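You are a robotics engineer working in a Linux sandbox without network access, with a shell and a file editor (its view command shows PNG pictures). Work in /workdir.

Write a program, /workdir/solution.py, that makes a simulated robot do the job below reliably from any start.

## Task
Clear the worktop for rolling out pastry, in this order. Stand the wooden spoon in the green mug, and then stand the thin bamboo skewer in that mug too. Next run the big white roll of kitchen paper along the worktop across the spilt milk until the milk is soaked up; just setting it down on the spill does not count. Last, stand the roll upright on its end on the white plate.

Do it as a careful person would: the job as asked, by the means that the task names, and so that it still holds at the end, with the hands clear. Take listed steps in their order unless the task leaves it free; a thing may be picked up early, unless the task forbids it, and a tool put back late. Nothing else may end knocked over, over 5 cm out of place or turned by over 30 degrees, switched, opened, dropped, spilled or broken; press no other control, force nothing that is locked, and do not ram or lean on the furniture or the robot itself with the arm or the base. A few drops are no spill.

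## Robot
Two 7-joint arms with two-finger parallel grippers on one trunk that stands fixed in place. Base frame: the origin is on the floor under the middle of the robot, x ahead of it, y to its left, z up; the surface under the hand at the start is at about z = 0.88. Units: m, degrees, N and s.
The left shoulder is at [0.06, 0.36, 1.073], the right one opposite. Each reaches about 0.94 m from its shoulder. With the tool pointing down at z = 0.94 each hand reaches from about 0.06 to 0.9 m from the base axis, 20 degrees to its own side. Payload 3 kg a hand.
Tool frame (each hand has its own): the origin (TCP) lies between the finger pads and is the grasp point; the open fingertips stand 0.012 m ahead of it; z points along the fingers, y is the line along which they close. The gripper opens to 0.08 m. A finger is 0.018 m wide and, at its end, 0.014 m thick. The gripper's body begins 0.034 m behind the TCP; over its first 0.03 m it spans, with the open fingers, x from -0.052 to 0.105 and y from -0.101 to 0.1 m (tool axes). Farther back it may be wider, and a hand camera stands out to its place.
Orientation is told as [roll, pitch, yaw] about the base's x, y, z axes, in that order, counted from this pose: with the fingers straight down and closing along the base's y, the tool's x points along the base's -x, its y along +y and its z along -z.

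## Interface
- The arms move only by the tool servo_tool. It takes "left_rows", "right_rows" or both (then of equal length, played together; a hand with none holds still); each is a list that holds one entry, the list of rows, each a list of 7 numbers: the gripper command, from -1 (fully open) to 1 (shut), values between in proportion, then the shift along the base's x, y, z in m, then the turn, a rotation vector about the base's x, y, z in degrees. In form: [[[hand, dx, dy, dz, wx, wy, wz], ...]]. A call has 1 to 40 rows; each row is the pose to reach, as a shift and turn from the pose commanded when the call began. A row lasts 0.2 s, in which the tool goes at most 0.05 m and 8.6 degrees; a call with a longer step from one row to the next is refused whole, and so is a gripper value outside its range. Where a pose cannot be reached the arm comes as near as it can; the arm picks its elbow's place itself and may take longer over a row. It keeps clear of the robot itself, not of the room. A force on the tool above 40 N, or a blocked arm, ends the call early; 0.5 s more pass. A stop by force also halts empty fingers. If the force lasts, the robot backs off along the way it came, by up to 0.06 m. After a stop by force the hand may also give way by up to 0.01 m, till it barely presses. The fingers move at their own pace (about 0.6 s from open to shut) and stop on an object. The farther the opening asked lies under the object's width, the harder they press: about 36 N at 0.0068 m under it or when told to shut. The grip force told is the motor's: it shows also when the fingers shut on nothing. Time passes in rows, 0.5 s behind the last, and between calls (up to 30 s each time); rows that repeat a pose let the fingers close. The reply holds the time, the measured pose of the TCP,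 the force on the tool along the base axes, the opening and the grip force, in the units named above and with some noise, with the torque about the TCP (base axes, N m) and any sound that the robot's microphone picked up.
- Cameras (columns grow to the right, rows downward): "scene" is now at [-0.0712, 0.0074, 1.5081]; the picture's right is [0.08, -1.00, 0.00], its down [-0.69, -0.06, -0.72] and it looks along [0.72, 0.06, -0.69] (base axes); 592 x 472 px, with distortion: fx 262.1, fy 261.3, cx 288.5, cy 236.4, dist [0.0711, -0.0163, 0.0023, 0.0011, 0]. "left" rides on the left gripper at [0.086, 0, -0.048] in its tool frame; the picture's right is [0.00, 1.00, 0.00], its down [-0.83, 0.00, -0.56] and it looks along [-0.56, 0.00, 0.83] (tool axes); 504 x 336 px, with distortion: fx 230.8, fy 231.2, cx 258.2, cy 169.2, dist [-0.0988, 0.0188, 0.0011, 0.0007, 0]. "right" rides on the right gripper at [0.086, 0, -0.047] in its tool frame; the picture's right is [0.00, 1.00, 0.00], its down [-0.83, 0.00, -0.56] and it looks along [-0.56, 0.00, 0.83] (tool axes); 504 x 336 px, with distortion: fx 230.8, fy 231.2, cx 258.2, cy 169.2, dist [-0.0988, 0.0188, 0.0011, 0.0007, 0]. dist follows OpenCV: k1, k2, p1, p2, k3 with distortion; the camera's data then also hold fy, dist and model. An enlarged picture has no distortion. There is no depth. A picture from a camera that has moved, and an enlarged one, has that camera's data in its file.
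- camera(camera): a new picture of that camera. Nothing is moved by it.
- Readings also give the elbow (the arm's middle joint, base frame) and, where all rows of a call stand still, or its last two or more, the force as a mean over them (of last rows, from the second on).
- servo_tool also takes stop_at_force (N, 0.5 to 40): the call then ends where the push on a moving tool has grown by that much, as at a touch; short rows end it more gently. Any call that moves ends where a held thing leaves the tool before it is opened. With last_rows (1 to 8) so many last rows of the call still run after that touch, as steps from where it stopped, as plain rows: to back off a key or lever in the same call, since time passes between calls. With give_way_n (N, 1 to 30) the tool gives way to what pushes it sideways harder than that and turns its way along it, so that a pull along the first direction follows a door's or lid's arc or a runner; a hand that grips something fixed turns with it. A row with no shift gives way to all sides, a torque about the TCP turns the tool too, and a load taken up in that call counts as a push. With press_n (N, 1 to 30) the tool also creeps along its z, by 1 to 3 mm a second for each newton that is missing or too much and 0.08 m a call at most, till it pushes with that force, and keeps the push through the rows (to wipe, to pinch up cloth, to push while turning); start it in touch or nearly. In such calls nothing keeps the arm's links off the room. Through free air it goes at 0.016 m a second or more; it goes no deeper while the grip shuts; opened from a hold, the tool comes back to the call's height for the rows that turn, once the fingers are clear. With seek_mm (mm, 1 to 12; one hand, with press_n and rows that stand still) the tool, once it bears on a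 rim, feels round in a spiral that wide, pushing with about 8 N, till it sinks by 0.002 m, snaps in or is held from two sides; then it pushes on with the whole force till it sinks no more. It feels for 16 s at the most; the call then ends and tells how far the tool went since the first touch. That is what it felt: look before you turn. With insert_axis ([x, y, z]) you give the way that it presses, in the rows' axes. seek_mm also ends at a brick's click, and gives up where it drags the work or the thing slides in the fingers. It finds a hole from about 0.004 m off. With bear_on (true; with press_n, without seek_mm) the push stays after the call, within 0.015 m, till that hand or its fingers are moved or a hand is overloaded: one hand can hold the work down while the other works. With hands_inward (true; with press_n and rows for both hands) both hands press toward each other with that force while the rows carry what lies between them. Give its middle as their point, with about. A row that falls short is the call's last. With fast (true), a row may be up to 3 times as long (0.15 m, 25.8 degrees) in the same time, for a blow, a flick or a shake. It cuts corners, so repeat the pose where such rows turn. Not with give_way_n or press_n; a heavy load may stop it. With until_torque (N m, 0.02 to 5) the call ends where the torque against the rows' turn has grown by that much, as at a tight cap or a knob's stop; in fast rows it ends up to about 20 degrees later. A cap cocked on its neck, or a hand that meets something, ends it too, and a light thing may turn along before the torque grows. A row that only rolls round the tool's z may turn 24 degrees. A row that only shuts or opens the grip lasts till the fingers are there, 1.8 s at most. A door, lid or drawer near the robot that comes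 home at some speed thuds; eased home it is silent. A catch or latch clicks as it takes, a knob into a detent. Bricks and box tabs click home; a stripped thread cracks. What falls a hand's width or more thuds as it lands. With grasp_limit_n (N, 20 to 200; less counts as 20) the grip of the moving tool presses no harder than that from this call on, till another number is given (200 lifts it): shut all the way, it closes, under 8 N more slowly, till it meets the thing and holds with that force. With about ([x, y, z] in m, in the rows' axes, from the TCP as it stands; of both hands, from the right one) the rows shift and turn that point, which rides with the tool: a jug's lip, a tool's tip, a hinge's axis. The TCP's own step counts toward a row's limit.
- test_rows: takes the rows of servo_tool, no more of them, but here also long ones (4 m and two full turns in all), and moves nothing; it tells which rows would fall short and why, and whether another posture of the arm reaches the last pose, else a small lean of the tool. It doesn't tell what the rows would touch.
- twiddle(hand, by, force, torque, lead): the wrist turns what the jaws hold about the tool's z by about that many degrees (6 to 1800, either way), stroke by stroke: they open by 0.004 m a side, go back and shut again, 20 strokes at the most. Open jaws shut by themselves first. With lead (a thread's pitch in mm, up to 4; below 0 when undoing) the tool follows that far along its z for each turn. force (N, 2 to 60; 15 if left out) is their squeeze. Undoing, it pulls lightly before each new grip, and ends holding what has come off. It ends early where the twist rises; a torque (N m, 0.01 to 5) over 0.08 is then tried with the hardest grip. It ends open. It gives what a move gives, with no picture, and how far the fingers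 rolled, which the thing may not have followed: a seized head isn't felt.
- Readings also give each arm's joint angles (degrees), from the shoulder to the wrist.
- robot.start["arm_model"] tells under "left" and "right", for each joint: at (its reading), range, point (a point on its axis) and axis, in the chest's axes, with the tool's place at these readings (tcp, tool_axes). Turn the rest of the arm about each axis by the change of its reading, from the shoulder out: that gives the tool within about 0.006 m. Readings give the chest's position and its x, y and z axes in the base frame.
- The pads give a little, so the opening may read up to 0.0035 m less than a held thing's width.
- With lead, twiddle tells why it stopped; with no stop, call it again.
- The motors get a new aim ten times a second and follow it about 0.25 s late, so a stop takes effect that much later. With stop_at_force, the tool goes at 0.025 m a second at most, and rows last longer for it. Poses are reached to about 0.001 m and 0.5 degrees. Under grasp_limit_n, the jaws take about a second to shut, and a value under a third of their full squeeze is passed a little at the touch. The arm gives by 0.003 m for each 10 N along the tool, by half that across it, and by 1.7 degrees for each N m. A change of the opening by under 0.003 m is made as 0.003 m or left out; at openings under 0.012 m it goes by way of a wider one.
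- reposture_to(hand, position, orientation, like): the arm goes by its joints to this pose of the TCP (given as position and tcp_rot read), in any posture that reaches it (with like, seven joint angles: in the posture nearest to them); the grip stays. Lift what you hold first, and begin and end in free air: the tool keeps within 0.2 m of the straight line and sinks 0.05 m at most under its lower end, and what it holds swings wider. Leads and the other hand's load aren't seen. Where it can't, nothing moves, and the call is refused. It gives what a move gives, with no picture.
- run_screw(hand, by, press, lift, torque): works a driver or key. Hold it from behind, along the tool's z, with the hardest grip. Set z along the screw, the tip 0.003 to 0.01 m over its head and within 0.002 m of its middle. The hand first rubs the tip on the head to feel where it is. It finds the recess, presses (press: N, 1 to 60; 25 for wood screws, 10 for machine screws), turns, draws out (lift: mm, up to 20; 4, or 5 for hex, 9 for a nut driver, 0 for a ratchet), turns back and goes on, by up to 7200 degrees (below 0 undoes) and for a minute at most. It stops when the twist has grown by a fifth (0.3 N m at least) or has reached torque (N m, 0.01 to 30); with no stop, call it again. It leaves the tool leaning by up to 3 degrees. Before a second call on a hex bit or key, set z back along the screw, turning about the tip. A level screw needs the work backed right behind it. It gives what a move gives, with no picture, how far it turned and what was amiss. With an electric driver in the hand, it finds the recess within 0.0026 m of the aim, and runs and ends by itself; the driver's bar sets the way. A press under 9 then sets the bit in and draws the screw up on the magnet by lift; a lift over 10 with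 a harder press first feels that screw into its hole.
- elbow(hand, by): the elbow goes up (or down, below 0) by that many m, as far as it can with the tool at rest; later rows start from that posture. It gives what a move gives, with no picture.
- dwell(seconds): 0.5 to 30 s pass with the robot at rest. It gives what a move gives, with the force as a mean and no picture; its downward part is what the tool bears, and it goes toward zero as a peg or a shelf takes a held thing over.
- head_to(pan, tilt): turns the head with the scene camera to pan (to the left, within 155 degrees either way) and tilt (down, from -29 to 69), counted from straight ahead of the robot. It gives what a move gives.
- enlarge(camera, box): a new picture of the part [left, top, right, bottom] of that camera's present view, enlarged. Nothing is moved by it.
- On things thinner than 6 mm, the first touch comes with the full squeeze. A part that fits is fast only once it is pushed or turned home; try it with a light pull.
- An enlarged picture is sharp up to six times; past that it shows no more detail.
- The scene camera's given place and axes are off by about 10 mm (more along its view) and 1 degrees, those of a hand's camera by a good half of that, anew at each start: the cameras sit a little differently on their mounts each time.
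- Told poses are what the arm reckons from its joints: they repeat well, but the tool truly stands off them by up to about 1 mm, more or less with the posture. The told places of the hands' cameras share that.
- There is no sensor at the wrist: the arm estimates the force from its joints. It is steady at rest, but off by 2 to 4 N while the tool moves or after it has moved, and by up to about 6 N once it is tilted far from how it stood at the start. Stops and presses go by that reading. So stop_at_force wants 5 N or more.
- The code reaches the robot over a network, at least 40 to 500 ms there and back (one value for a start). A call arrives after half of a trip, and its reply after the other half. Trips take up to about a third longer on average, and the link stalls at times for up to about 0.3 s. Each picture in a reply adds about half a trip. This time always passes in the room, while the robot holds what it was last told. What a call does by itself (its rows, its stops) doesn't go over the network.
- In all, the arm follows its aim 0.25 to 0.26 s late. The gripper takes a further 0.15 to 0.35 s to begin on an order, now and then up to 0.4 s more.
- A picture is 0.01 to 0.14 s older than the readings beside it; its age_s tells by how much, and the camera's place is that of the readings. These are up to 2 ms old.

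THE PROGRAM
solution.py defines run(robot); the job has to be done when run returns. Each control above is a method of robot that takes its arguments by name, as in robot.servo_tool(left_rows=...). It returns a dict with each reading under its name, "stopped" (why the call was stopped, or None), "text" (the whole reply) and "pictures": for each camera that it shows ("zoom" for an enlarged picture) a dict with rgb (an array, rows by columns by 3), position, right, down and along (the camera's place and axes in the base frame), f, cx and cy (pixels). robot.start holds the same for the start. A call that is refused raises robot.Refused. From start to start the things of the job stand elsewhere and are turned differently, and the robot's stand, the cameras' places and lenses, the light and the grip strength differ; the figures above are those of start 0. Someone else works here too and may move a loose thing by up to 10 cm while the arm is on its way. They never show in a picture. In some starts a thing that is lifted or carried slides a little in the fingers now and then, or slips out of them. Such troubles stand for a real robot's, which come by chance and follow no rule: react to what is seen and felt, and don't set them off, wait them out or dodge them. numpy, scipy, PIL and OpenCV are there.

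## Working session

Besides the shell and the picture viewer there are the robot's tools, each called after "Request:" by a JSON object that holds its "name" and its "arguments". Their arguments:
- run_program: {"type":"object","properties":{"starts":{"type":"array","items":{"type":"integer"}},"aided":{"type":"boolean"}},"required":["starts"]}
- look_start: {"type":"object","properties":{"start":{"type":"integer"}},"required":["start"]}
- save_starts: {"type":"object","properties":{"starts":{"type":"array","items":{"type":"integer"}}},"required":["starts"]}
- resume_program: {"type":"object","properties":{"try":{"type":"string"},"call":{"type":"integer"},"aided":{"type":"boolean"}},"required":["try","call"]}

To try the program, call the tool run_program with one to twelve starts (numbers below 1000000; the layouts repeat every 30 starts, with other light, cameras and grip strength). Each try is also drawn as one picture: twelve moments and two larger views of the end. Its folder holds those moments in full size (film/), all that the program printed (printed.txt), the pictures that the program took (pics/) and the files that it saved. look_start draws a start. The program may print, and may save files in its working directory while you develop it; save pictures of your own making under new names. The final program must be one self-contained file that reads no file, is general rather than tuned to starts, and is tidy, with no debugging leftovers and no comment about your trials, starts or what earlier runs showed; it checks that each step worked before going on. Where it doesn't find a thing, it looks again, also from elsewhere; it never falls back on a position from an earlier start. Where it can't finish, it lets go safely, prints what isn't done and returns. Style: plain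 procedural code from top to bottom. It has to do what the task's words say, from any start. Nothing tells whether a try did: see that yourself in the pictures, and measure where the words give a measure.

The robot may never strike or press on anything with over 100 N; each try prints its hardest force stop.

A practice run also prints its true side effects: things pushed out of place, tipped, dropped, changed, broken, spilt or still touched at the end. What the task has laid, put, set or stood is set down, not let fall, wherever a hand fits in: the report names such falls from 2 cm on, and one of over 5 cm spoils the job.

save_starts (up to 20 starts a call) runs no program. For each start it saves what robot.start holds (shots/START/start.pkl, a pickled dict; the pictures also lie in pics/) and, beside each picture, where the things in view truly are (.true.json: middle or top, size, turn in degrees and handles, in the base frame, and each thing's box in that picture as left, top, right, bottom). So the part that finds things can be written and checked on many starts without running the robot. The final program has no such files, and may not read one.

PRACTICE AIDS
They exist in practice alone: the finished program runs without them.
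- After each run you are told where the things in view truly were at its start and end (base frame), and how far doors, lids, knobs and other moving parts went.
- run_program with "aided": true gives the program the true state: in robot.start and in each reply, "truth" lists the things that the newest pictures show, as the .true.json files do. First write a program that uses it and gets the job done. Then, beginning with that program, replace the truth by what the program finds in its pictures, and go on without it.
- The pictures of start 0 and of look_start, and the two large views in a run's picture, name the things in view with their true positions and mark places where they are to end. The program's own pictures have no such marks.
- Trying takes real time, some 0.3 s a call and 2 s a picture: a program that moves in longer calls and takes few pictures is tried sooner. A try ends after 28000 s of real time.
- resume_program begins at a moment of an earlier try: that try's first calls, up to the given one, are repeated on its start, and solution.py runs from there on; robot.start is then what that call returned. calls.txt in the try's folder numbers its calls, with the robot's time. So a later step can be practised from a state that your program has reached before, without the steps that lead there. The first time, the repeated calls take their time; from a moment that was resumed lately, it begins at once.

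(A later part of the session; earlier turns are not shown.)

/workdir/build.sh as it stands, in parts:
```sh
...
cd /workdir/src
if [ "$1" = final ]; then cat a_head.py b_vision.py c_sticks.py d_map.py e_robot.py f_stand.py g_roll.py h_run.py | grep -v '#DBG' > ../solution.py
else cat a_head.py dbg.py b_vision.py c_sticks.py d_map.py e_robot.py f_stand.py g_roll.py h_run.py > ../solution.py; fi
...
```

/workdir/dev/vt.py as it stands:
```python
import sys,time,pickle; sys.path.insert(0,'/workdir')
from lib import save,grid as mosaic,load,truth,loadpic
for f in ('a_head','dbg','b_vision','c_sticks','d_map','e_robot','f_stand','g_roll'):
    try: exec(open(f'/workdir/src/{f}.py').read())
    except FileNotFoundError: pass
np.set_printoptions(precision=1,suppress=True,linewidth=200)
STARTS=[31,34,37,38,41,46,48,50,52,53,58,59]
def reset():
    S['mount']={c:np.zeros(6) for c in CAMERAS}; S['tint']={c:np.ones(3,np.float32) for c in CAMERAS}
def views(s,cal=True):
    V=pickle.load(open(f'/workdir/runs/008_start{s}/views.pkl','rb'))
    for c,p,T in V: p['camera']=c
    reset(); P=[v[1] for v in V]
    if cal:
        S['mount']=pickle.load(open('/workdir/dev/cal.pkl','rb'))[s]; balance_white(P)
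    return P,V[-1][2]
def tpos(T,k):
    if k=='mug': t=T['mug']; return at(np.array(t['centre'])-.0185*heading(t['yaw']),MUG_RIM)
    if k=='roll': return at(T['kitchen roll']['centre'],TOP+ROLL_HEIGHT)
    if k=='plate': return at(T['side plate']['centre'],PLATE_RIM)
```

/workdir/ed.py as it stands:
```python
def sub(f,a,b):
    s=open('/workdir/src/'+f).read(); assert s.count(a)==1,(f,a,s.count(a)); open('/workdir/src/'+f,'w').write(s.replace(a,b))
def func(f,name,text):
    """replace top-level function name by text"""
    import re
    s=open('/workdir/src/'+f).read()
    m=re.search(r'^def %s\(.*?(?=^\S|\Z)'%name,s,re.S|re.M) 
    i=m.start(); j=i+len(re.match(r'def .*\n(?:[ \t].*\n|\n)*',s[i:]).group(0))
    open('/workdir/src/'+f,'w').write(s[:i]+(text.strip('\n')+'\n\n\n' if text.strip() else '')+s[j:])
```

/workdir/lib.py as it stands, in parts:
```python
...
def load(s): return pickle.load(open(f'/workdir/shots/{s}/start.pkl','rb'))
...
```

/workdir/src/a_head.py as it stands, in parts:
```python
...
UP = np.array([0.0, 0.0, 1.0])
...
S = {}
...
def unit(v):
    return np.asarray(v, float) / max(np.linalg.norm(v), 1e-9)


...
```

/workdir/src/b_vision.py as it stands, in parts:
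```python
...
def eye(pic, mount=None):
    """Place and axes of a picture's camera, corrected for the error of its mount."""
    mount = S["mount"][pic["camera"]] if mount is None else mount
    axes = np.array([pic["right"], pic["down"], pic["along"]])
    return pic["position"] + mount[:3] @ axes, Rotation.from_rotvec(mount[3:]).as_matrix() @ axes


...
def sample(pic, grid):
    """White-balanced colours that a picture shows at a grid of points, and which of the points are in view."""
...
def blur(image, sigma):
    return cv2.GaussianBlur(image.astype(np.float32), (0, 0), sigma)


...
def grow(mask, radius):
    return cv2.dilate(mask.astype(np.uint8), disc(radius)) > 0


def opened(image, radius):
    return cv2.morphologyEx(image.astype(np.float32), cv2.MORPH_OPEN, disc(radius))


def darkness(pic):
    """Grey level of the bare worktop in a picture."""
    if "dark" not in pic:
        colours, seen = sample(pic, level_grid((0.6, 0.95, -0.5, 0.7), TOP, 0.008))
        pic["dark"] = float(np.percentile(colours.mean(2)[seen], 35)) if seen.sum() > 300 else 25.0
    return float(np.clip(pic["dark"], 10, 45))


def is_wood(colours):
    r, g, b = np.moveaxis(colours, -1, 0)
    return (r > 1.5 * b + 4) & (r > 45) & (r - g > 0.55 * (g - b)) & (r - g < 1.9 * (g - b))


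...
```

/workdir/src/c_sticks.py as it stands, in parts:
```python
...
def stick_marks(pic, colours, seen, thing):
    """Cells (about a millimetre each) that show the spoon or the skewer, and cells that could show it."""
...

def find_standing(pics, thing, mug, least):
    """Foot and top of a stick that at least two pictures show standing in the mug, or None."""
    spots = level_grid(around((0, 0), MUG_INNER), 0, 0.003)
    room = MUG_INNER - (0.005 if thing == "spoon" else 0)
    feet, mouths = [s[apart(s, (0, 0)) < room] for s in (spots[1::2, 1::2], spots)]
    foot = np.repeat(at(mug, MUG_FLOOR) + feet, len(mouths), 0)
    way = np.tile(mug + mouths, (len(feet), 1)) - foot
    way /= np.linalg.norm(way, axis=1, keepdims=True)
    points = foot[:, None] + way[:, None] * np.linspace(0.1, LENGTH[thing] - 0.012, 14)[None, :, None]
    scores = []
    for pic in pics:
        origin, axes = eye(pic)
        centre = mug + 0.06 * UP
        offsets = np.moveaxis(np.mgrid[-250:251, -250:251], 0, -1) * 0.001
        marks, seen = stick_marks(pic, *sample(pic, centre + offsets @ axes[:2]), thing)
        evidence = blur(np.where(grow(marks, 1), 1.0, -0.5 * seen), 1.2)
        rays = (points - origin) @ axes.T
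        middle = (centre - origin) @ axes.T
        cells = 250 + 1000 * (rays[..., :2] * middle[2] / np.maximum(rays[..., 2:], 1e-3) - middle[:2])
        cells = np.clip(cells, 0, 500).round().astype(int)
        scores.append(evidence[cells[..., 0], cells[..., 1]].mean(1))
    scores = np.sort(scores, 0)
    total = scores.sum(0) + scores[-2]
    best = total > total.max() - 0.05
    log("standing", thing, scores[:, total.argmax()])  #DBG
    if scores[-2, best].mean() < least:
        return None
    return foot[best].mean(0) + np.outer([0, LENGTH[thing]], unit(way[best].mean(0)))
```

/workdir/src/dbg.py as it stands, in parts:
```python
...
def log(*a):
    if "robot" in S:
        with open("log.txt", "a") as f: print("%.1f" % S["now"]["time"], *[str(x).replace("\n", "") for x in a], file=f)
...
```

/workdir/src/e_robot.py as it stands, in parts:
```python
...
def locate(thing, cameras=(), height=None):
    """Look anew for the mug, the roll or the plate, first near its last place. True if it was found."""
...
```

Request:
{"name": "run_program", "arguments": {"starts": [67,69,70,71,72,73,74,75,76,77]}}

```text
start 67: the program ran to its end; ended at 295 s after 168 calls; force stops 0; side effects: none; picture: runs/014_start67/film.png
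truly, at the start (base frame, m): wooden spoon middle [0.693, 0.414, 0.888], turned -88.0 degrees; mug middle [0.978, 0.366, 0.927], turned -41.0 degrees; bamboo skewer middle [0.587, 0.25, 0.882], turned -97.0 degrees; kitchen roll middle [0.679, -0.105, 0.995], turned -169.0 degrees; side plate middle [0.69, -0.3, 0.89], turned -90.0 degrees
truly, at the end (base frame, m): wooden spoon middle [1.003, 0.344, 1.012], turned 140.0 degrees; mug middle [0.977, 0.366, 0.927], turned -41.0 degrees; bamboo skewer middle [0.98, 0.347, 0.977], turned -18.0 degrees; kitchen roll middle [0.688, -0.298, 1.001], turned -167.0 degrees; side plate middle [0.69, -0.3, 0.89], turned -90.0 degrees; oven glove middle [0.657, -0.569, 0.894], turned -86.0 degrees; whisk middle [0.835, 0.56, 0.907], turned -87.0 degrees
truly, parts that move: baking cupboard drawer slides from 0 (shut) to 475 (open) mm: 0 at the start, 0 to 0 on the way, 0 at the end; top tool cabinet drawer slides from 0 (shut) to 475 (open) mm: 0 at the start, 0 to 0 on the way, 0 at the end; oven door turns from 0 (shut) to 88 (open) degrees: -0 at the start, -0 to -0 on the way, -0 at the end
The job is done.

start 69: the program ran to its end; ended at 309 s after 196 calls; force stops 0; side effects: none; picture: runs/014_start69/film.png
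truly, at the start (base frame, m): wooden spoon middle [0.726, 0.387, 0.888], turned -86.0 degrees; mug middle [0.84, 0.152, 0.927], turned -90.0 degrees; bamboo skewer middle [0.673, 0.503, 0.882], turned 90.0 degrees; kitchen roll middle [0.737, -0.081, 0.995], turned -99.0 degrees; side plate middle [0.69, -0.3, 0.89], turned -90.0 degrees
truly, at the end (base frame, m): wooden spoon middle [0.867, 0.126, 1.012], turned 124.0 degrees; mug middle [0.84, 0.152, 0.927], turned -90.0 degrees; bamboo skewer middle [0.865, 0.145, 0.983], turned 95.0 degrees; kitchen roll middle [0.689, -0.299, 1.001], turned -99.0 degrees; side plate middle [0.69, -0.3, 0.89], turned -90.0 degrees; oven glove middle [0.657, -0.569, 0.894], turned -86.0 degrees; whisk middle [0.835, 0.56, 0.907], turned -87.0 degrees
truly, parts that move: baking cupboard drawer slides from 0 (shut) to 475 (open) mm: 0 at the start, 0 to 0 on the way, 0 at the end; top tool cabinet drawer slides from 0 (shut) to 475 (open) mm: 0 at the start, 0 to 0 on the way, 0 at the end; oven door turns from 0 (shut) to 88 (open) degrees: -0 at the start, -0 to -0 on the way, -0 at the end
The job is done.

start 70: the program ran to its end; ended at 283 s after 171 calls; force stops 0; side effects: none; picture: runs/014_start70/film.png
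truly, at the start (base frame, m): wooden spoon middle [0.672, 0.357, 0.888], turned -64.0 degrees; mug middle [0.84, 0.102, 0.927], turned -90.0 degrees; bamboo skewer middle [0.665, 0.154, 0.882], turned 24.0 degrees; kitchen roll middle [0.71, -0.125, 0.995], turned 20.0 degrees; side plate middle [0.69, -0.35, 0.89], turned -90.0 degrees
truly, at the end (base frame, m): wooden spoon middle [0.868, 0.077, 1.012], turned 120.0 degrees; mug middle [0.841, 0.103, 0.927], turned -94.0 degrees; bamboo skewer middle [0.867, 0.095, 0.983], turned 90.0 degrees; kitchen roll middle [0.693, -0.351, 1.001], turned 18.0 degrees; side plate middle [0.69, -0.35, 0.89], turned -90.0 degrees; whisk middle [0.835, 0.51, 0.907], turned -87.0 degrees
truly, parts that move: baking cupboard drawer slides from 0 (shut) to 475 (open) mm: 0 at the start, 0 to 0 on the way, 0 at the end; top tool cabinet drawer slides from 0 (shut) to 475 (open) mm: 0 at the start, 0 to 0 on the way, 0 at the end; second tool cabinet drawer slides from 0 (shut) to 475 (open) mm: 0 at the start, 0 to 0 on the way, 0 at the end; oven door turns from 0 (shut) to 88 (open) degrees: -0 at the start, -0 to -0 on the way, -0 at the end
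The job is done.

start 71: the program ran to its end; ended at 579 s after 325 calls; force stops 0; side effects: none; picture: runs/014_start71/film.png
truly, at the start (base frame, m): wooden spoon middle [0.661, 0.372, 0.888], turned -101.0 degrees; mug middle [0.789, 0.015, 0.927], turned -121.0 degrees; bamboo skewer middle [0.661, 0.195, 0.882], turned -2.0 degrees; kitchen roll middle [0.692, -0.133, 0.995], turned 92.0 degrees; side plate middle [0.594, -0.323, 0.89], turned -174.0 degrees; teaspoon middle [0.8, 0.26, 0.887], turned -82.0 degrees
truly, at the end (base frame, m): wooden spoon middle [0.62, 0.425, 0.888], turned 90.0 degrees; mug middle [0.789, 0.015, 0.927], turned -121.0 degrees; bamboo skewer middle [0.661, 0.195, 0.882], turned -2.0 degrees; kitchen roll middle [0.692, -0.133, 0.995], turned 92.0 degrees; side plate middle [0.594, -0.323, 0.89], turned -174.0 degrees; whisk middle [0.785, 0.51, 0.907], turned -87.0 degrees; oven door middle [0.997, -0.512, 1.023], turned to -0.0 degrees (shut 0.0, open 88.0); teaspoon middle [0.8, 0.26, 0.887], turned -82.0 degrees
truly, parts that move: oven door turns from 0 (shut) to 88 (open) degrees: -0 at the start, -0 to -0 on the way, -0 at the end; baking cupboard drawer slides from 0 (shut) to 475 (open) mm: 0 at the start, 0 to 0 on the way, 0 at the end; top tool cabinet drawer slides from 0 (shut) to 475 (open) mm: 0 at the start, 0 to 0 on the way, 0 at the end
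Not done: stand the spoon in the mug; stand the skewer in the mug; soak up the milk; stand the roll on the plate

start 72: the program ran to its end; ended at 255 s after 169 calls; force stops 0; side effects: none; picture: runs/014_start72/film.png
truly, at the start (base frame, m): wooden spoon middle [0.649, 0.471, 0.888], turned 87.0 degrees; mug middle [0.783, 0.176, 0.927], turned -65.0 degrees; bamboo skewer middle [0.537, 0.37, 0.882], turned 87.0 degrees; kitchen roll middle [0.607, -0.048, 0.995], turned 148.0 degrees; side plate middle [0.578, -0.243, 0.89], turned -177.0 degrees
truly, at the end (base frame, m): wooden spoon middle [0.806, 0.151, 1.012], turned 127.0 degrees; mug middle [0.782, 0.176, 0.927], turned -65.0 degrees; bamboo skewer middle [0.781, 0.159, 0.975], turned 138.0 degrees; kitchen roll middle [0.577, -0.244, 1.001], turned 149.0 degrees; side plate middle [0.578, -0.243, 0.89], turned -177.0 degrees; oven glove middle [0.606, -0.519, 0.894], turned -86.0 degrees; teaspoon middle [0.8, 0.36, 0.887], turned -82.0 degrees; oven door middle [0.997, -0.412, 1.023], turned to -0.0 degrees (shut 0.0, open 88.0); whisk middle [0.785, 0.61, 0.907], turned -87.0 degrees
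truly, parts that move: oven door turns from 0 (shut) to 88 (open) degrees: -0 at the start, -0 to -0 on the way, -0 at the end; baking cupboard drawer slides from 0 (shut) to 475 (open) mm: 0 at the start, 0 to 0 on the way, 0 at the end
The job is done.

start 73: the program ran to its end; ended at 339 s after 163 calls; force stops 0; side effects: none; picture: runs/014_start73/film.png
truly, at the start (base frame, m): wooden spoon middle [0.713, 0.438, 0.888], turned -89.0 degrees; mug middle [0.817, 0.102, 0.927], turned -172.0 degrees; bamboo skewer middle [0.629, 0.343, 0.882], turned -79.0 degrees; kitchen roll middle [0.612, -0.09, 0.995], turned -84.0 degrees; side plate middle [0.69, -0.3, 0.89], turned -90.0 degrees
truly, at the end (base frame, m): wooden spoon middle [0.86, 0.06, 1.012], turned 121.0 degrees; mug middle [0.817, 0.102, 0.927], turned -172.0 degrees; bamboo skewer middle [0.838, 0.071, 0.976], turned -44.0 degrees; kitchen roll middle [0.69, -0.301, 1.001], turned -84.0 degrees; side plate middle [0.69, -0.3, 0.89], turned -90.0 degrees; oven glove middle [0.656, -0.569, 0.894], turned -86.0 degrees; whisk middle [0.835, 0.56, 0.907], turned -87.0 degrees
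truly, parts that move: baking cupboard drawer slides from 0 (shut) to 475 (open) mm: 0 at the start, 0 to 0 on the way, 0 at the end; top tool cabinet drawer slides from 0 (shut) to 475 (open) mm: 0 at the start, 0 to 0 on the way, 0 at the end; oven door turns from 0 (shut) to 88 (open) degrees: -0 at the start, -0 to -0 on the way, -0 at the end
Not done: keep the skewer standing in the mug

start 74: the program ran to its end; ended at 293 s after 170 calls; force stops 0; side effects: none; picture: runs/014_start74/film.png
truly, at the start (base frame, m): wooden spoon middle [0.75, 0.42, 0.888], turned -90.0 degrees; mug middle [0.826, 0.09, 0.927], turned 107.0 degrees; bamboo skewer middle [0.658, 0.448, 0.882], turned 83.0 degrees; kitchen roll middle [0.689, -0.065, 0.995], turned 83.0 degrees; side plate middle [0.69, -0.3, 0.89], turned -90.0 degrees
truly, at the end (base frame, m): wooden spoon middle [0.856, 0.028, 1.012], turned 119.0 degrees; mug middle [0.826, 0.09, 0.927], turned 107.0 degrees; bamboo skewer middle [0.86, 0.057, 0.974], turned 113.0 degrees; kitchen roll middle [0.688, -0.3, 1.001], turned 85.0 degrees; side plate middle [0.69, -0.3, 0.89], turned -90.0 degrees; oven glove middle [0.656, -0.569, 0.894], turned -86.0 degrees; whisk middle [0.835, 0.56, 0.907], turned -87.0 degrees
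truly, parts that move: baking cupboard drawer slides from 0 (shut) to 475 (open) mm: 0 at the start, 0 to 0 on the way, 0 at the end; top tool cabinet drawer slides from 0 (shut) to 475 (open) mm: 0 at the start, 0 to 0 on the way, 0 at the end; oven door turns from 0 (shut) to 88 (open) degrees: -0 at the start, -0 to -0 on the way, -0 at the end
The job is done.

start 75: the program ran to its end; ended at 274 s after 159 calls; force stops 0; side effects: none; picture: runs/014_start75/film.png
truly, at the start (base frame, m): wooden spoon middle [0.679, 0.53, 0.888], turned 87.0 degrees; mug middle [0.792, 0.165, 0.927], turned -77.0 degrees; bamboo skewer middle [0.594, 0.553, 0.882], turned 68.0 degrees; kitchen roll middle [0.626, -0.047, 0.995], turned -162.0 degrees; side plate middle [0.64, -0.25, 0.89], turned -90.0 degrees
truly, at the end (base frame, m): wooden spoon middle [0.819, 0.14, 1.012], turned 126.0 degrees; mug middle [0.792, 0.165, 0.927], turned -77.0 degrees; bamboo skewer middle [0.818, 0.165, 0.977], turned 105.0 degrees; kitchen roll middle [0.64, -0.248, 1.001], turned -162.0 degrees; side plate middle [0.64, -0.25, 0.89], turned -90.0 degrees; oven glove middle [0.607, -0.519, 0.894], turned -86.0 degrees; teaspoon middle [0.8, 0.36, 0.887], turned -82.0 degrees; oven door middle [0.997, -0.411, 1.023], turned to -0.0 degrees (shut 0.0, open 88.0); whisk middle [0.785, 0.61, 0.907], turned -87.0 degrees
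truly, parts that move: oven door turns from 0 (shut) to 88 (open) degrees: -0 at the start, -0 to -0 on the way, -0 at the end; baking cupboard drawer slides from 0 (shut) to 475 (open) mm: 0 at the start, 0 to 0 on the way, 0 at the end
Not done: keep the skewer standing in the mug

start 76: the program ran to its end; ended at 324 s after 201 calls; force stops 0; side effects: none; picture: runs/014_start76/film.png
truly, at the start (base frame, m): wooden spoon middle [0.781, 0.328, 0.888], turned 85.0 degrees; mug middle [0.876, 0.077, 0.927], turned -57.0 degrees; bamboo skewer middle [0.643, 0.321, 0.882], turned -87.0 degrees; kitchen roll middle [0.69, -0.13, 0.995], turned 139.0 degrees; side plate middle [0.745, -0.338, 0.89], turned -1.0 degrees
truly, at the end (base frame, m): wooden spoon middle [0.894, 0.048, 1.012], turned 122.0 degrees; mug middle [0.876, 0.077, 0.927], turned -57.0 degrees; bamboo skewer middle [0.874, 0.058, 0.979], turned -27.0 degrees; kitchen roll middle [0.746, -0.338, 1.001], turned 140.0 degrees; side plate middle [0.745, -0.338, 0.89], turned -1.0 degrees
truly, parts that move: baking cupboard drawer slides from 0 (shut) to 475 (open) mm: 0 at the start, 0 to 0 on the way, 0 at the end; oven door turns from 0 (shut) to 88 (open) degrees: -0 at the start, -0 to -0 on the way, -0 at the end
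The job is done.

start 77: the program ran to its end; ended at 372 s after 231 calls; force stops 0; side effects: none; picture: runs/014_start77/film.png
truly, at the start (base frame, m): wooden spoon middle [0.719, 0.57, 0.888], turned 85.0 degrees; mug middle [0.835, 0.097, 0.927], turned 166.0 degrees; bamboo skewer middle [0.667, 0.213, 0.882], turned 2.0 degrees; kitchen roll middle [0.711, -0.127, 0.995], turned -7.0 degrees; side plate middle [0.69, -0.35, 0.89], turned -90.0 degrees
truly, at the end (base frame, m): wooden spoon middle [0.876, 0.047, 1.012], turned 118.0 degrees; mug middle [0.834, 0.097, 0.927], turned 167.0 degrees; bamboo skewer middle [0.852, 0.059, 0.975], turned 130.0 degrees; kitchen roll middle [0.691, -0.352, 1.001], turned -9.0 degrees; side plate middle [0.69, -0.35, 0.89], turned -90.0 degrees; whisk middle [0.835, 0.51, 0.907], turned -87.0 degrees
truly, parts that move: top tool cabinet drawer slides from 0 (shut) to 475 (open) mm: 0 at the start, 0 to 0 on the way, 0 at the end; baking cupboard drawer slides from 0 (shut) to 475 (open) mm: 0 at the start, 0 to 0 on the way, 0 at the end; kitchen scale tare button slides from 0 (shut) to 2 (open) mm: -0 at the start, -0 to -0 on the way, -0 at the end; second tool cabinet drawer slides from 0 (shut) to 475 (open) mm: 0 at the start, 0 to 0 on the way, 0 at the end; oven door turns from 0 (shut) to 88 (open) degrees: -0 at the start, -0 to -0 on the way, -0 at the end
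Not done: keep the skewer standing in the mug
```

```bash
cd /workdir && cat > sm <<'E'
#!/bin/bash
# summary of events per start
for d in runs/$1_start*; do s=${d##*start}; echo "== $s: $(./lg $1 $s | grep -E 'left the|attempt.*False|OOR|REFUSED|passed its|None|standing skewer|milk left|locate.* [0-9]{2,}\.[0-9]$|blocked' | sed -E -e 's/ [lr] \[.*(held thing left the tool|OOR|passed its limit|blocked).*/ \1/' -e 's/standing skewer/sk/' -e 's/\[[^]]*\] ([0-9.]+)$/\1/' -e 's/milk left cm2 ([0-9]+)[.0-9]*/milk \1/' -e 's/held thing left the tool/DROP/' | cut -c1-60 | head -${2:-14} | tr '\n' '|')"; done
E
chmod +x sm; ./sm 014; ./lg 014 71 50 140 all | cut -c1-170 | head -50
```

```text
== 67: 178.8 sk [0.1787 0.2219 0.3763]|209.2 locate mug None None|250.8 milk 0 unseen 0|289.7 sk [-0.1457 0.1792 0.3851]|
== 69: 167.1 sk [-0.4998 0.3193 0.4749]|232.5 milk 4 unseen 0|270.8 milk 0 unseen 0|306.1 sk [-0.1364 0.2107 0.5512]|
== 70: 178.7 sk [0.0693 0.2999 0.6078]|242.8 milk 0 unseen 0|279.4 sk [-0.2058 0.4574 0.4775]|
== 71: 99.6 attempt spoon False False|136.6 attempt spoon False False|193.9 attempt spoon False False|228.1 attempt spoon False False|288.7 attempt spoon False False|322.7 attempt spoon False False|362.5 attempt spoon False False|402.1 attempt spoon False False|442.2 attempt spoon False False|481.9 attempt spoon False False|521.1 attempt spoon False False|561.2 attempt spoon False False|
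== 72: 160.3 sk [0.0766 0.234 0.5475]|219.4 milk 0 unseen 0|253.6 sk [0.1557 0.1736 0.1865]|
== 73: 200.7 sk [0.0669 0.3111 0.406 ]|284.2 milk 0 unseen 0|329.1 sk [0.0018 0.0279 0.297 ]|329.1 stands skewer None|
== 74: 177.6 sk [0.144 0.937 0.9937]|245.9 milk 3 unseen 0|245.9 milk 3 unseen 0|287.9 sk [-0.1081 0.2572 0.9026]|
== 75: 170.6 sk [-0.001 0.193 0.2038]|233.7 milk 0 unseen 0|270.2 sk [-0.0037 -0.0001 0.2071]|270.2 stands skewer None|
== 76: 173.2 sk [-0. 0.2862 0.365 ]|240.9 milk 14 unseen 0|283.0 milk 0 unseen 0|320.6 sk [-0.1553 0.2669 0.3017]|
== 77: 182.8 sk [-0. 0.0748 0.0858]|182.8 stands skewer None|194.4 sk [-0.0146 -0.0042 -0.0001]|194.4 stands skewer None|278.1 lying skewer None|332.4 milk 1 unseen 0|368.4 sk [-0.0017 -0.0001 0.3012]|368.4 stands skewer None|
61.8 l [0.6002,0.4203,1.2395] [-0.1,-9.9,-60.1] F [0.2,-0.9,0.7] op 0.0356 0.2 q [-16,-5,6,101,10,81,-71] 
65.9 l [0.6739,0.4442,1.0002] [-0.1,-0.3,-100.0] F [-0.8,-0.2,1.6] op 0.0356 0.2 q [-15,16,8,108,-2,56,-106] 
65.9 lying spoon [[0.6874 0.5148 0.887 ] [0.6346 0.2215 0.887 ]]
69.1 l [0.6742,0.4415,0.9152] [-0.2,0.2,-100.4] F [-0.6,-0.4,-0.8] op 0.0356 0.0 q [-14,23,7,111,-4,46,-105] 
69.1 low look [[0.6456 0.2875 0.887 ] [0.7003 0.5804 0.887 ]] (np.float64(0.224),0)
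71.5 l [0.6745,0.442,1.0001] [0.1,-0.2,-99.9] F [-1.2,-0.6,0.4] op 0.0356 0.1 q [-15,16,8,108,-2,56,-106] 
71.5 lying spoon [[0.6874 0.5157 0.887 ] [0.6342 0.2225 0.887 ]]
74.7 l [0.6743,0.4427,0.9142] [0.2,-0.2,-100.4] F [-0.2,0.0,0.2] op 0.0356 0.0 q [-15,23,7,111,-4,46,-106] 
74.7 low look [[0.6458 0.2884 0.887 ] [0.7006 0.5814 0.887 ]] (np.float64(0.224),0)
77.1 l [0.6744,0.4435,1.0003] [0.1,0.3,-100.4] F [0.7,-0.3,0.4] op 0.0356 0.1 q [-15,16,8,108,-3,56,-106] 
77.1 lying spoon [[0.6873 0.5135 0.887 ] [0.6338 0.2204 0.887 ]]
80.3 l [0.6734,0.4403,0.9156] [0.1,0.3,-100.4] F [-0.4,0.0,-0.1] op 0.0356 0.1 q [-14,23,8,112,-4,45,-105] 
80.3 low look [[0.6452 0.2854 0.887 ] [0.6998 0.5783 0.887 ]] (np.float64(0.224),0)
82.7 l [0.674,0.4413,0.9994] [-0.3,-0.1,-100.4] F [0.0,-0.5,0.5] op 0.0356 0.0 q [-15,16,8,108,-3,56,-106] 
82.7 lying spoon [[0.6875 0.5154 0.887 ] [0.6341 0.2222 0.887 ]]
85.9 l [0.6747,0.4427,0.9153] [-0.3,-0.1,-100.4] F [-0.4,-0.2,-0.3] op 0.0356 0.0 q [-15,23,8,111,-4,46,-105] 
85.9 low look [[0.6457 0.287 0.887 ] [0.7003 0.5799 0.887 ]] (np.float64(0.224),0)
88.3 l [0.6744,0.4417,0.9996] [0.2,0.0,-100.4] F [-0.7,-0.5,-0.2] op 0.0356 0.0 q [-15,16,8,108,-3,56,-106] 
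88.3 lying spoon [[0.6878 0.5155 0.887 ] [0.6341 0.2223 0.887 ]]
91.5 l [0.6741,0.4432,0.9151] [0.2,0.0,-100.4] F [-0.7,-0.5,0.6] op 0.0356 0.0 q [-15,23,8,112,-4,46,-105] 
91.5 low look [[0.6457 0.2881 0.887 ] [0.7005 0.5811 0.887 ]] (np.float64(0.224),0)
94.0 l [0.6742,0.4423,1.0004] [0.1,-0.1,-99.9] F [-0.3,-0.1,-0.8] op 0.0356 0.0 q [-16,16,8,108,-3,56,-106] 
94.0 lying spoon [[0.6877 0.5156 0.887 ] [0.6341 0.2225 0.887 ]]
97.2 l [0.6747,0.4436,0.9147] [-0.4,-0.1,-100.4] F [0.5,1.0,0.7] op 0.0356 0.0 q [-15,24,8,111,-4,46,-105] 
97.2 low look [[0.6461 0.2884 0.887 ] [0.7008 0.5813 0.887 ]] (np.float64(0.224),0)
99.6 l [0.6745,0.4423,1.0004] [0.2,0.0,-100.4] F [-1.5,0.2,-1.0] op 0.0356 0.2 q [-16,16,9,108,-3,56,-106] 
99.6 lying spoon [[0.6878 0.5147 0.887 ] [0.6341 0.2216 0.887 ]]
99.6 attempt spoon False False
102.2 l [0.6745,0.4424,1.0003] [0.2,0.0,-100.4] F [-1.5,0.3,-1.1] op 0.0396 0.2 q [-16,16,9,108,-3,56,-106] 
104.7 l [0.6736,0.4423,1.1202] [0.2,0.0,-100.4] F [-0.6,-1.2,-0.1] op 0.0396 0.0 q [-16,11,9,97,-2,72,-107] 
108.0 l [0.6007,0.4201,1.24] [-0.1,-10.0,-60.2] F [-1.3,-0.6,0.0] op 0.0396 0.0 q [-17,-5,7,101,10,81,-72] 
108.0 lying spoon [[0.6879 0.5178 0.887 ] [0.6346 0.2246 0.887 ]]
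110.0 l [0.6008,0.4201,1.2399] [-0.1,-10.0,-60.2] F [-1.2,-0.5,0.1] op 0.0356 0.0 q [-17,-5,7,101,10,81,-72] 
115.1 l [0.6608,0.3706,1.2101] [0.4,0.3,80.1] F [-1.1,-0.2,0.3] op 0.0356 0.0 q [-9,8,9,88,-1,85,80] 
117.2 l [0.6606,0.3702,0.9995] [-0.3,-0.3,79.4] F [-0.7,-0.7,0.5] op 0.0356 0.1 q [-8,13,8,113,-2,54,80] 
117.2 lying spoon [[0.6858 0.518 0.887 ] [0.6371 0.224 0.887 ]]
120.4 l [0.6619,0.3699,0.915] [0.2,0.1,80.4] F [-0.7,0.2,0.3] op 0.0356 0.0 q [-11,21,10,115,-5,45,83] 
120.4 low look [[0.6341 0.2308 0.887 ] [0.6887 0.5238 0.887 ]] (np.float64(0.14999999999999997),True)
122.5 l [0.6614,0.3699,0.9002] [-0.1,0.1,80.8] F [-0.9,-0.2,1.0] op 0.0356 0.0 q [-10,22,10,116,-5,42,83] 
124.7 l [0.6607,0.3698,0.8923] [0.0,0.1,80.8] F [-0.1,0.2,0.3] op 0.0356 0.0 q [-10,23,10,116,-6,41,84] stopped in row 7 (left hand): FORCE 
126.5 l [0.6607,0.3698,0.8923] [-0.1,0.1,80.8] F [-0.3,0.5,0.1] op 0.0104 40.1 q [-10,23,10,116,-6,41,84] 
128.0 l [0.661,0.3699,0.9122] [-0.1,0.1,80.8] F [0.3,0.3,0.0] op 0.0104 40.3 q [-10,21,10,116,-5,44,83] 
133.1 l [0.6037,0.4429,1.024] [0.0,-0.1,-10.6] F [-1.1,-1.5,0.4] op 0.0104 39.8 q [-17,3,8,122,0,55,-19] 
136.6 l [0.6212,0.4551,1.0238] [0.1,0.2,-95.6] F [-0.7,-0.4,0.0] op 0.0104 40.3 q [-19,6,10,118,-2,56,-104] 
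136.6 attempt spoon False False
138.9 l [0.6206,0.4556,0.9404] [0.1,0.2,-96.1] F [-0.7,-1.4,0.5] op 0.0104 39.7 q [-19,13,9,122,-3,44,-104] 
```

```bash
cd /workdir && ./lg 014 71 140 200 | grep -E "low look|lying|attempt" | head -8; ls runs/014_start71/pics | grep left | sed -n 5,12p | tr '\n' ' '; python3 - <<'E'
import glob,cv2,numpy as np
f=sorted(glob.glob('/workdir/runs/014_start71/pics/*left.png'))
print(len(f))
cv2.imwrite('/tmp/m.png',np.vstack([np.hstack([cv2.imread(f[i]) for i in (7,8)]),np.hstack([cv2.imread(f[i]) for i in (-3,-4)])]))
E
```

```text
150.4 lying spoon [[0.604 0.3048 0.887 ] [0.639 0.6007 0.887 ]]
160.2 lying spoon [[0.6068 0.3082 0.887 ] [0.635 0.6049 0.887 ]]
163.4 low look [[0.5999 0.2412 0.887 ] [0.6288 0.5378 0.887 ]] (np.float64(0.224),0)
165.8 lying spoon [[0.6069 0.308 0.887 ] [0.6344 0.6047 0.887 ]]
169.0 low look [[0.5999 0.241 0.887 ] [0.6292 0.5376 0.887 ]] (np.float64(0.224),0)
171.4 lying spoon [[0.607 0.3067 0.887 ] [0.6346 0.6034 0.887 ]]
174.7 low look [[0.5995 0.2398 0.887 ] [0.6286 0.5364 0.887 ]] (np.float64(0.224),0)
177.1 lying spoon [[0.6067 0.3065 0.887 ] [0.6345 0.6032 0.887 ]]
021_left.json 021_left.png 025_left.json 025_left.png 028_left.json 028_left.png 030_left.json 030_left.png 75
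```

View /tmp/m.png

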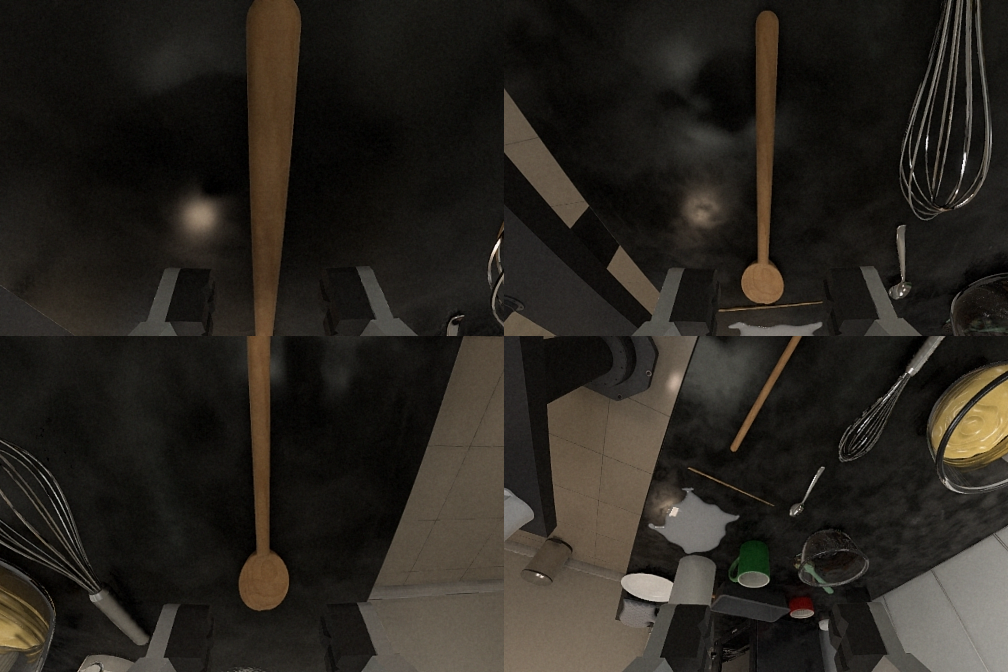

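```bash
cd /workdir && cat > dev/t10.py <<'E'
exec(open('/workdir/dev/vt.py').read())
rows=[]
for f in sys.argv[1:]:
    pics,mug,S['mount'],S['tint']=pickle.load(open(f,'rb'))
    row=[]
    for pic in pics:
        origin, axes = eye(pic); centre = mug + 0.06 * UP
        offsets = np.moveaxis(np.mgrid[-130:131, -100:101], 0, -1) * 0.001
        c,seen=sample(pic, centre + offsets @ axes[[1,0]])
        m,s2=stick_marks(pic,c,seen,'skewer')
        im=np.clip(c*1.4,0,255); o=im.copy(); o[m]=(255,0,255); o[~s2]*=0.4
        row+= [im,o]
    rows.append(np.hstack(row))
cv2.imwrite('/tmp/m.png',np.vstack(rows)[...,::-1].astype(np.uint8))
E
python3 dev/t10.py runs/014_start77/stand_skewer_182.pkl runs/014_start77/stand_skewer_194.pkl runs/014_start75/stand_skewer_170.pkl runs/014_start75/stand_skewer_270.pkl
```

```text
(no output)
```

View /tmp/m.png

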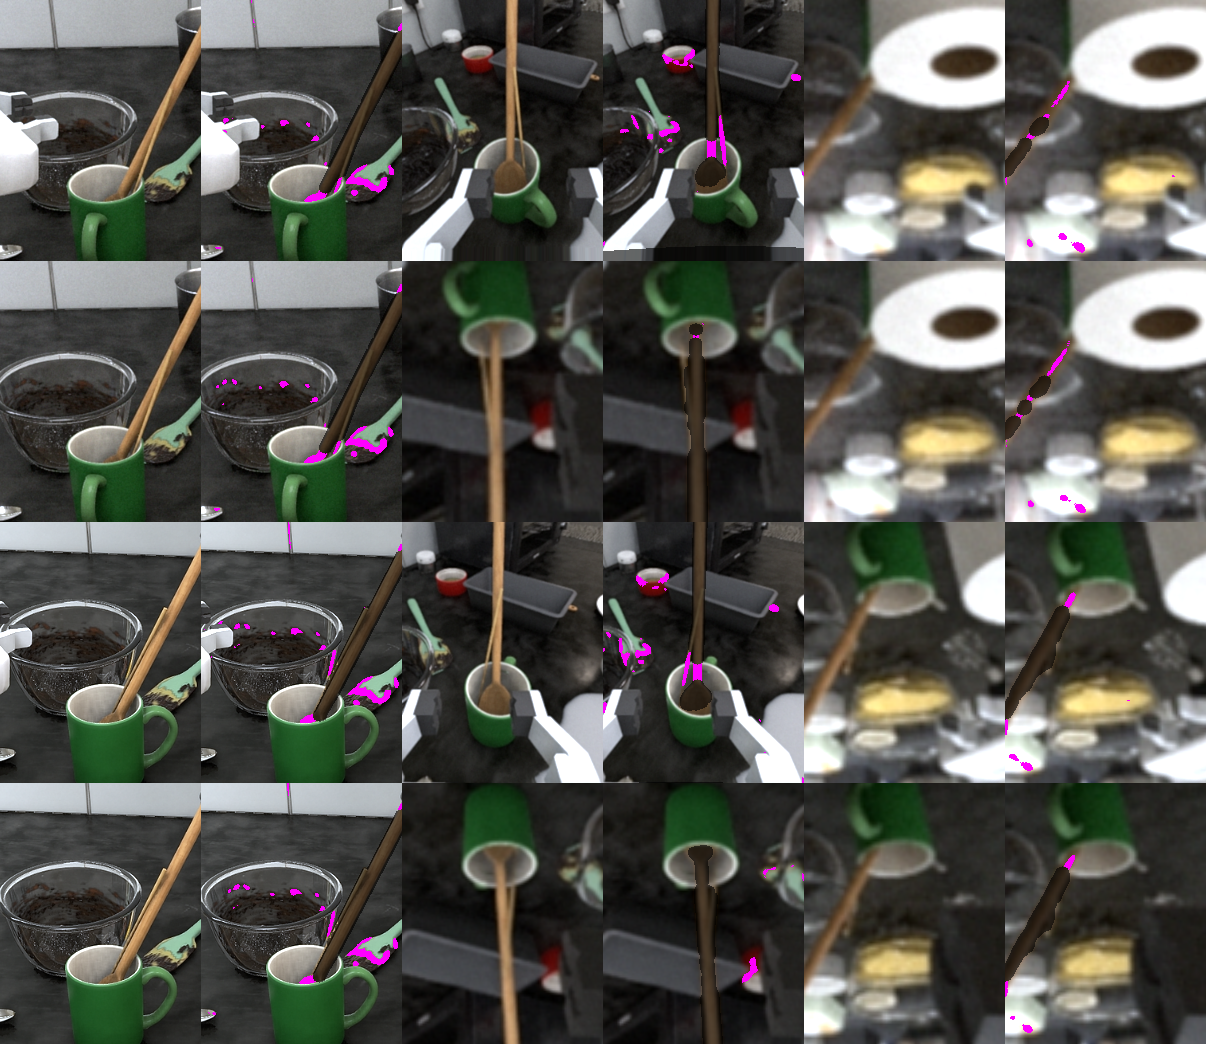

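```bash
cd /workdir && python3 - <<'E'
from ed import *
func('c_sticks.py','stick_marks','''
def stick_marks(pic, colours, seen, thing, spoon=None):
    """Cells (about a millimetre each) that show the spoon or the skewer, and cells that could show it."""
    warmth = blur(colours[..., 0] - colours[..., 2], 1)
    wood = seen & is_wood(colours) & (opened(warmth, 3) > darkness(pic))
    if thing == "spoon":
        return wood, seen
    seen = seen & ~(grow(opened(wood, 4), 2) if spoon is None else spoon)
    return seen & (warmth - opened(warmth, 5) > 8), seen
''')
sub('c_sticks.py','def find_standing(pics, thing, mug, least):\n    """Foot and top of a stick that at least two pictures show standing in the mug, or None."""',
 'def find_standing(pics, thing, mug, spoon=None):\n    """Foot and top of a stick that at least two pictures show standing in the mug (beside this spoon), or None."""')
sub('c_sticks.py','''        offsets = np.moveaxis(np.mgrid[-250:251, -250:251], 0, -1) * 0.001
        marks, seen = stick_marks(pic, *sample(pic, centre + offsets @ axes[:2]), thing)
''','''        grid = centre + np.moveaxis(np.mgrid[-250:251, -250:251], 0, -1) * 0.001 @ axes[:2]
        shaft = None if spoon is None else np.abs((grid - origin) @ unit(np.cross(*(spoon - origin)))) < SHAFT
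        marks, seen = stick_marks(pic, *sample(pic, grid), thing, shaft)
''')
sub('c_sticks.py','< least:','< (0.5 if thing == "spoon" else 0.15):')
sub('c_sticks.py','''    log("standing", thing, scores[:, total.argmax()])  #DBG
''','''    log("standing", thing, scores[:, total.argmax()]); S["dbg"] = scores[:, total.argmax()]  #DBG
''')
E
cat > dev/t11.py <<'E'
exec(open('/workdir/dev/vt.py').read())
import glob
np.set_printoptions(precision=2)
neg={'011_start37':(222,235),'012_start62':(179,194,232,243),'013_start37':(175,185),'013_start58':(143,152)}
fs=sorted(glob.glob('/workdir/runs/01[1-4]_start*/stand_skewer_*.pkl'))
fs=[f for f in fs if int(f.split('_')[-1][:-4]) in neg.get(f.split('/')[-2],()) or '014' in f or '013' in f]
fs+=sorted(glob.glob('/workdir/runs/014_start7*/stand_spoon_1*.pkl'))
for f in fs[int(sys.argv[1])::2]:
    pics,mug,S['mount'],S['tint']=pickle.load(open(f,'rb'))
    sp=find_standing(pics,'spoon',mug); t=int(f.split('_')[-1][:-4])
    out=[]
    for SHAFT in (0.007,0.0085):
        find_standing(pics,'skewer',mug,sp); out.append(S['dbg'])
    print('NEG' if 'spoon_' in f or t in neg.get(f.split('/')[-2],()) else 'pos',f.split('/')[-2][-2:],t,sp is not None,*out)
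E
(python3 dev/t11.py 0 > /tmp/a.txt &  python3 dev/t11.py 1 > /tmp/b.txt; wait); cat /tmp/a.txt /tmp/b.txt | sort
```

```text
NEG 37 175 True [-0. -0.  0.] [0. 0. 0.]
NEG 37 185 True [-0.   -0.    0.17] [0. 0. 0.]
NEG 37 222 True [-0.  0.  0.] [0. 0. 0.]
NEG 37 235 True [-0.  0.  0.] [0. 0. 0.]
NEG 58 143 True [-0.  0.  0.] [-0.  0.  0.]
NEG 58 152 True [-0.  0.  0.] [-0. -0.  0.]
NEG 62 179 True [-0.    0.04  0.04] [0. 0. 0.]
NEG 62 194 True [-0. -0. -0.] [-0.  0.  0.]
NEG 62 232 True [-0. -0.  0.] [-0.  0.  0.]
NEG 62 243 True [-0. -0.  0.] [-0.  0.  0.]
NEG 70 119 True [-0.   -0.    0.05] [-0. -0.  0.]
NEG 72 103 True [-0. -0.  0.] [0. 0. 0.]
NEG 73 128 True [-0.  0.  0.] [-0.   -0.    0.01]
NEG 74 115 True [-0.   -0.    0.01] [-0.  0.  0.]
NEG 75 110 True [-0.  0.  0.] [-0.   -0.    0.02]
NEG 76 108 True [-0. -0.  0.] [-0. -0.  0.]
NEG 77 116 True [-0. -0.  0.] [-0.  0.  0.]
pos 37 232 True [-0.01  0.9   0.94] [-0.    0.66  0.89]
pos 37 345 True [-0.    0.99  1.  ] [0.   0.99 1.  ]
pos 58 198 True [-0.    0.19  0.42] [-0.    0.16  0.43]
pos 58 342 True [-0.02 -0.    0.16] [-0.04 -0.    0.11]
pos 61 180 True [-0.02  0.87  0.98] [-0.    0.79  0.98]
pos 61 285 True [-0.14  0.4   0.8 ] [-0.03  0.4   0.83]
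pos 62 167 True [-0.07  0.11  0.3 ] [-0.02  0.16  0.29]
pos 62 182 True [-0.05 -0.    0.36] [-0.   -0.    0.21]
pos 62 270 True [-0.03 -0.    0.31] [-0.   -0.    0.25]
pos 67 178 True [-0.    0.23  0.24] [0.   0.16 0.23]
pos 67 289 True [-0.11 -0.    0.27] [-0.06 -0.    0.15]
pos 69 167 True [-0.27 -0.01  0.64] [-0.19 -0.01  0.64]
pos 69 306 True [-0.17 -0.    0.61] [-0.12 -0.    0.56]
pos 70 178 True [-0.    0.19  0.6 ] [-0.    0.22  0.62]
pos 70 279 True [-0.02  0.    0.61] [0.  0.  0.6]
pos 72 160 True [-0.    0.29  0.6 ] [-0.    0.16  0.42]
pos 72 253 True [-0.05 -0.    0.22] [-0.01  0.05  0.14]
pos 73 200 True [-0.    0.1   0.33] [-0.    0.04  0.21]
pos 73 329 True [-0.01 -0.    0.09] [-0.   -0.    0.01]
pos 74 177 True [-0.    0.93  0.99] [-0.    0.79  0.97]
pos 74 287 True [-0.    0.02  0.85] [-0.    0.1   0.81]
pos 75 170 True [-0.03 -0.01  0.31] [-0.   -0.    0.29]
pos 75 270 True [-0.  0.  0.] [0. 0. 0.]
pos 76 173 True [-0.26  0.18  0.43] [-0.1   0.19  0.24]
pos 76 320 True [-0.26 -0.02  0.45] [-0.2 -0.   0.4]
pos 77 182 True [-0.08  0.28  0.35] [-0.    0.16  0.53]
pos 77 194 True [-0.   -0.    0.01] [-0.01 -0.    0.06]
pos 77 368 True [-0.  0.  0.] [-0.05 -0.    0.12]
```

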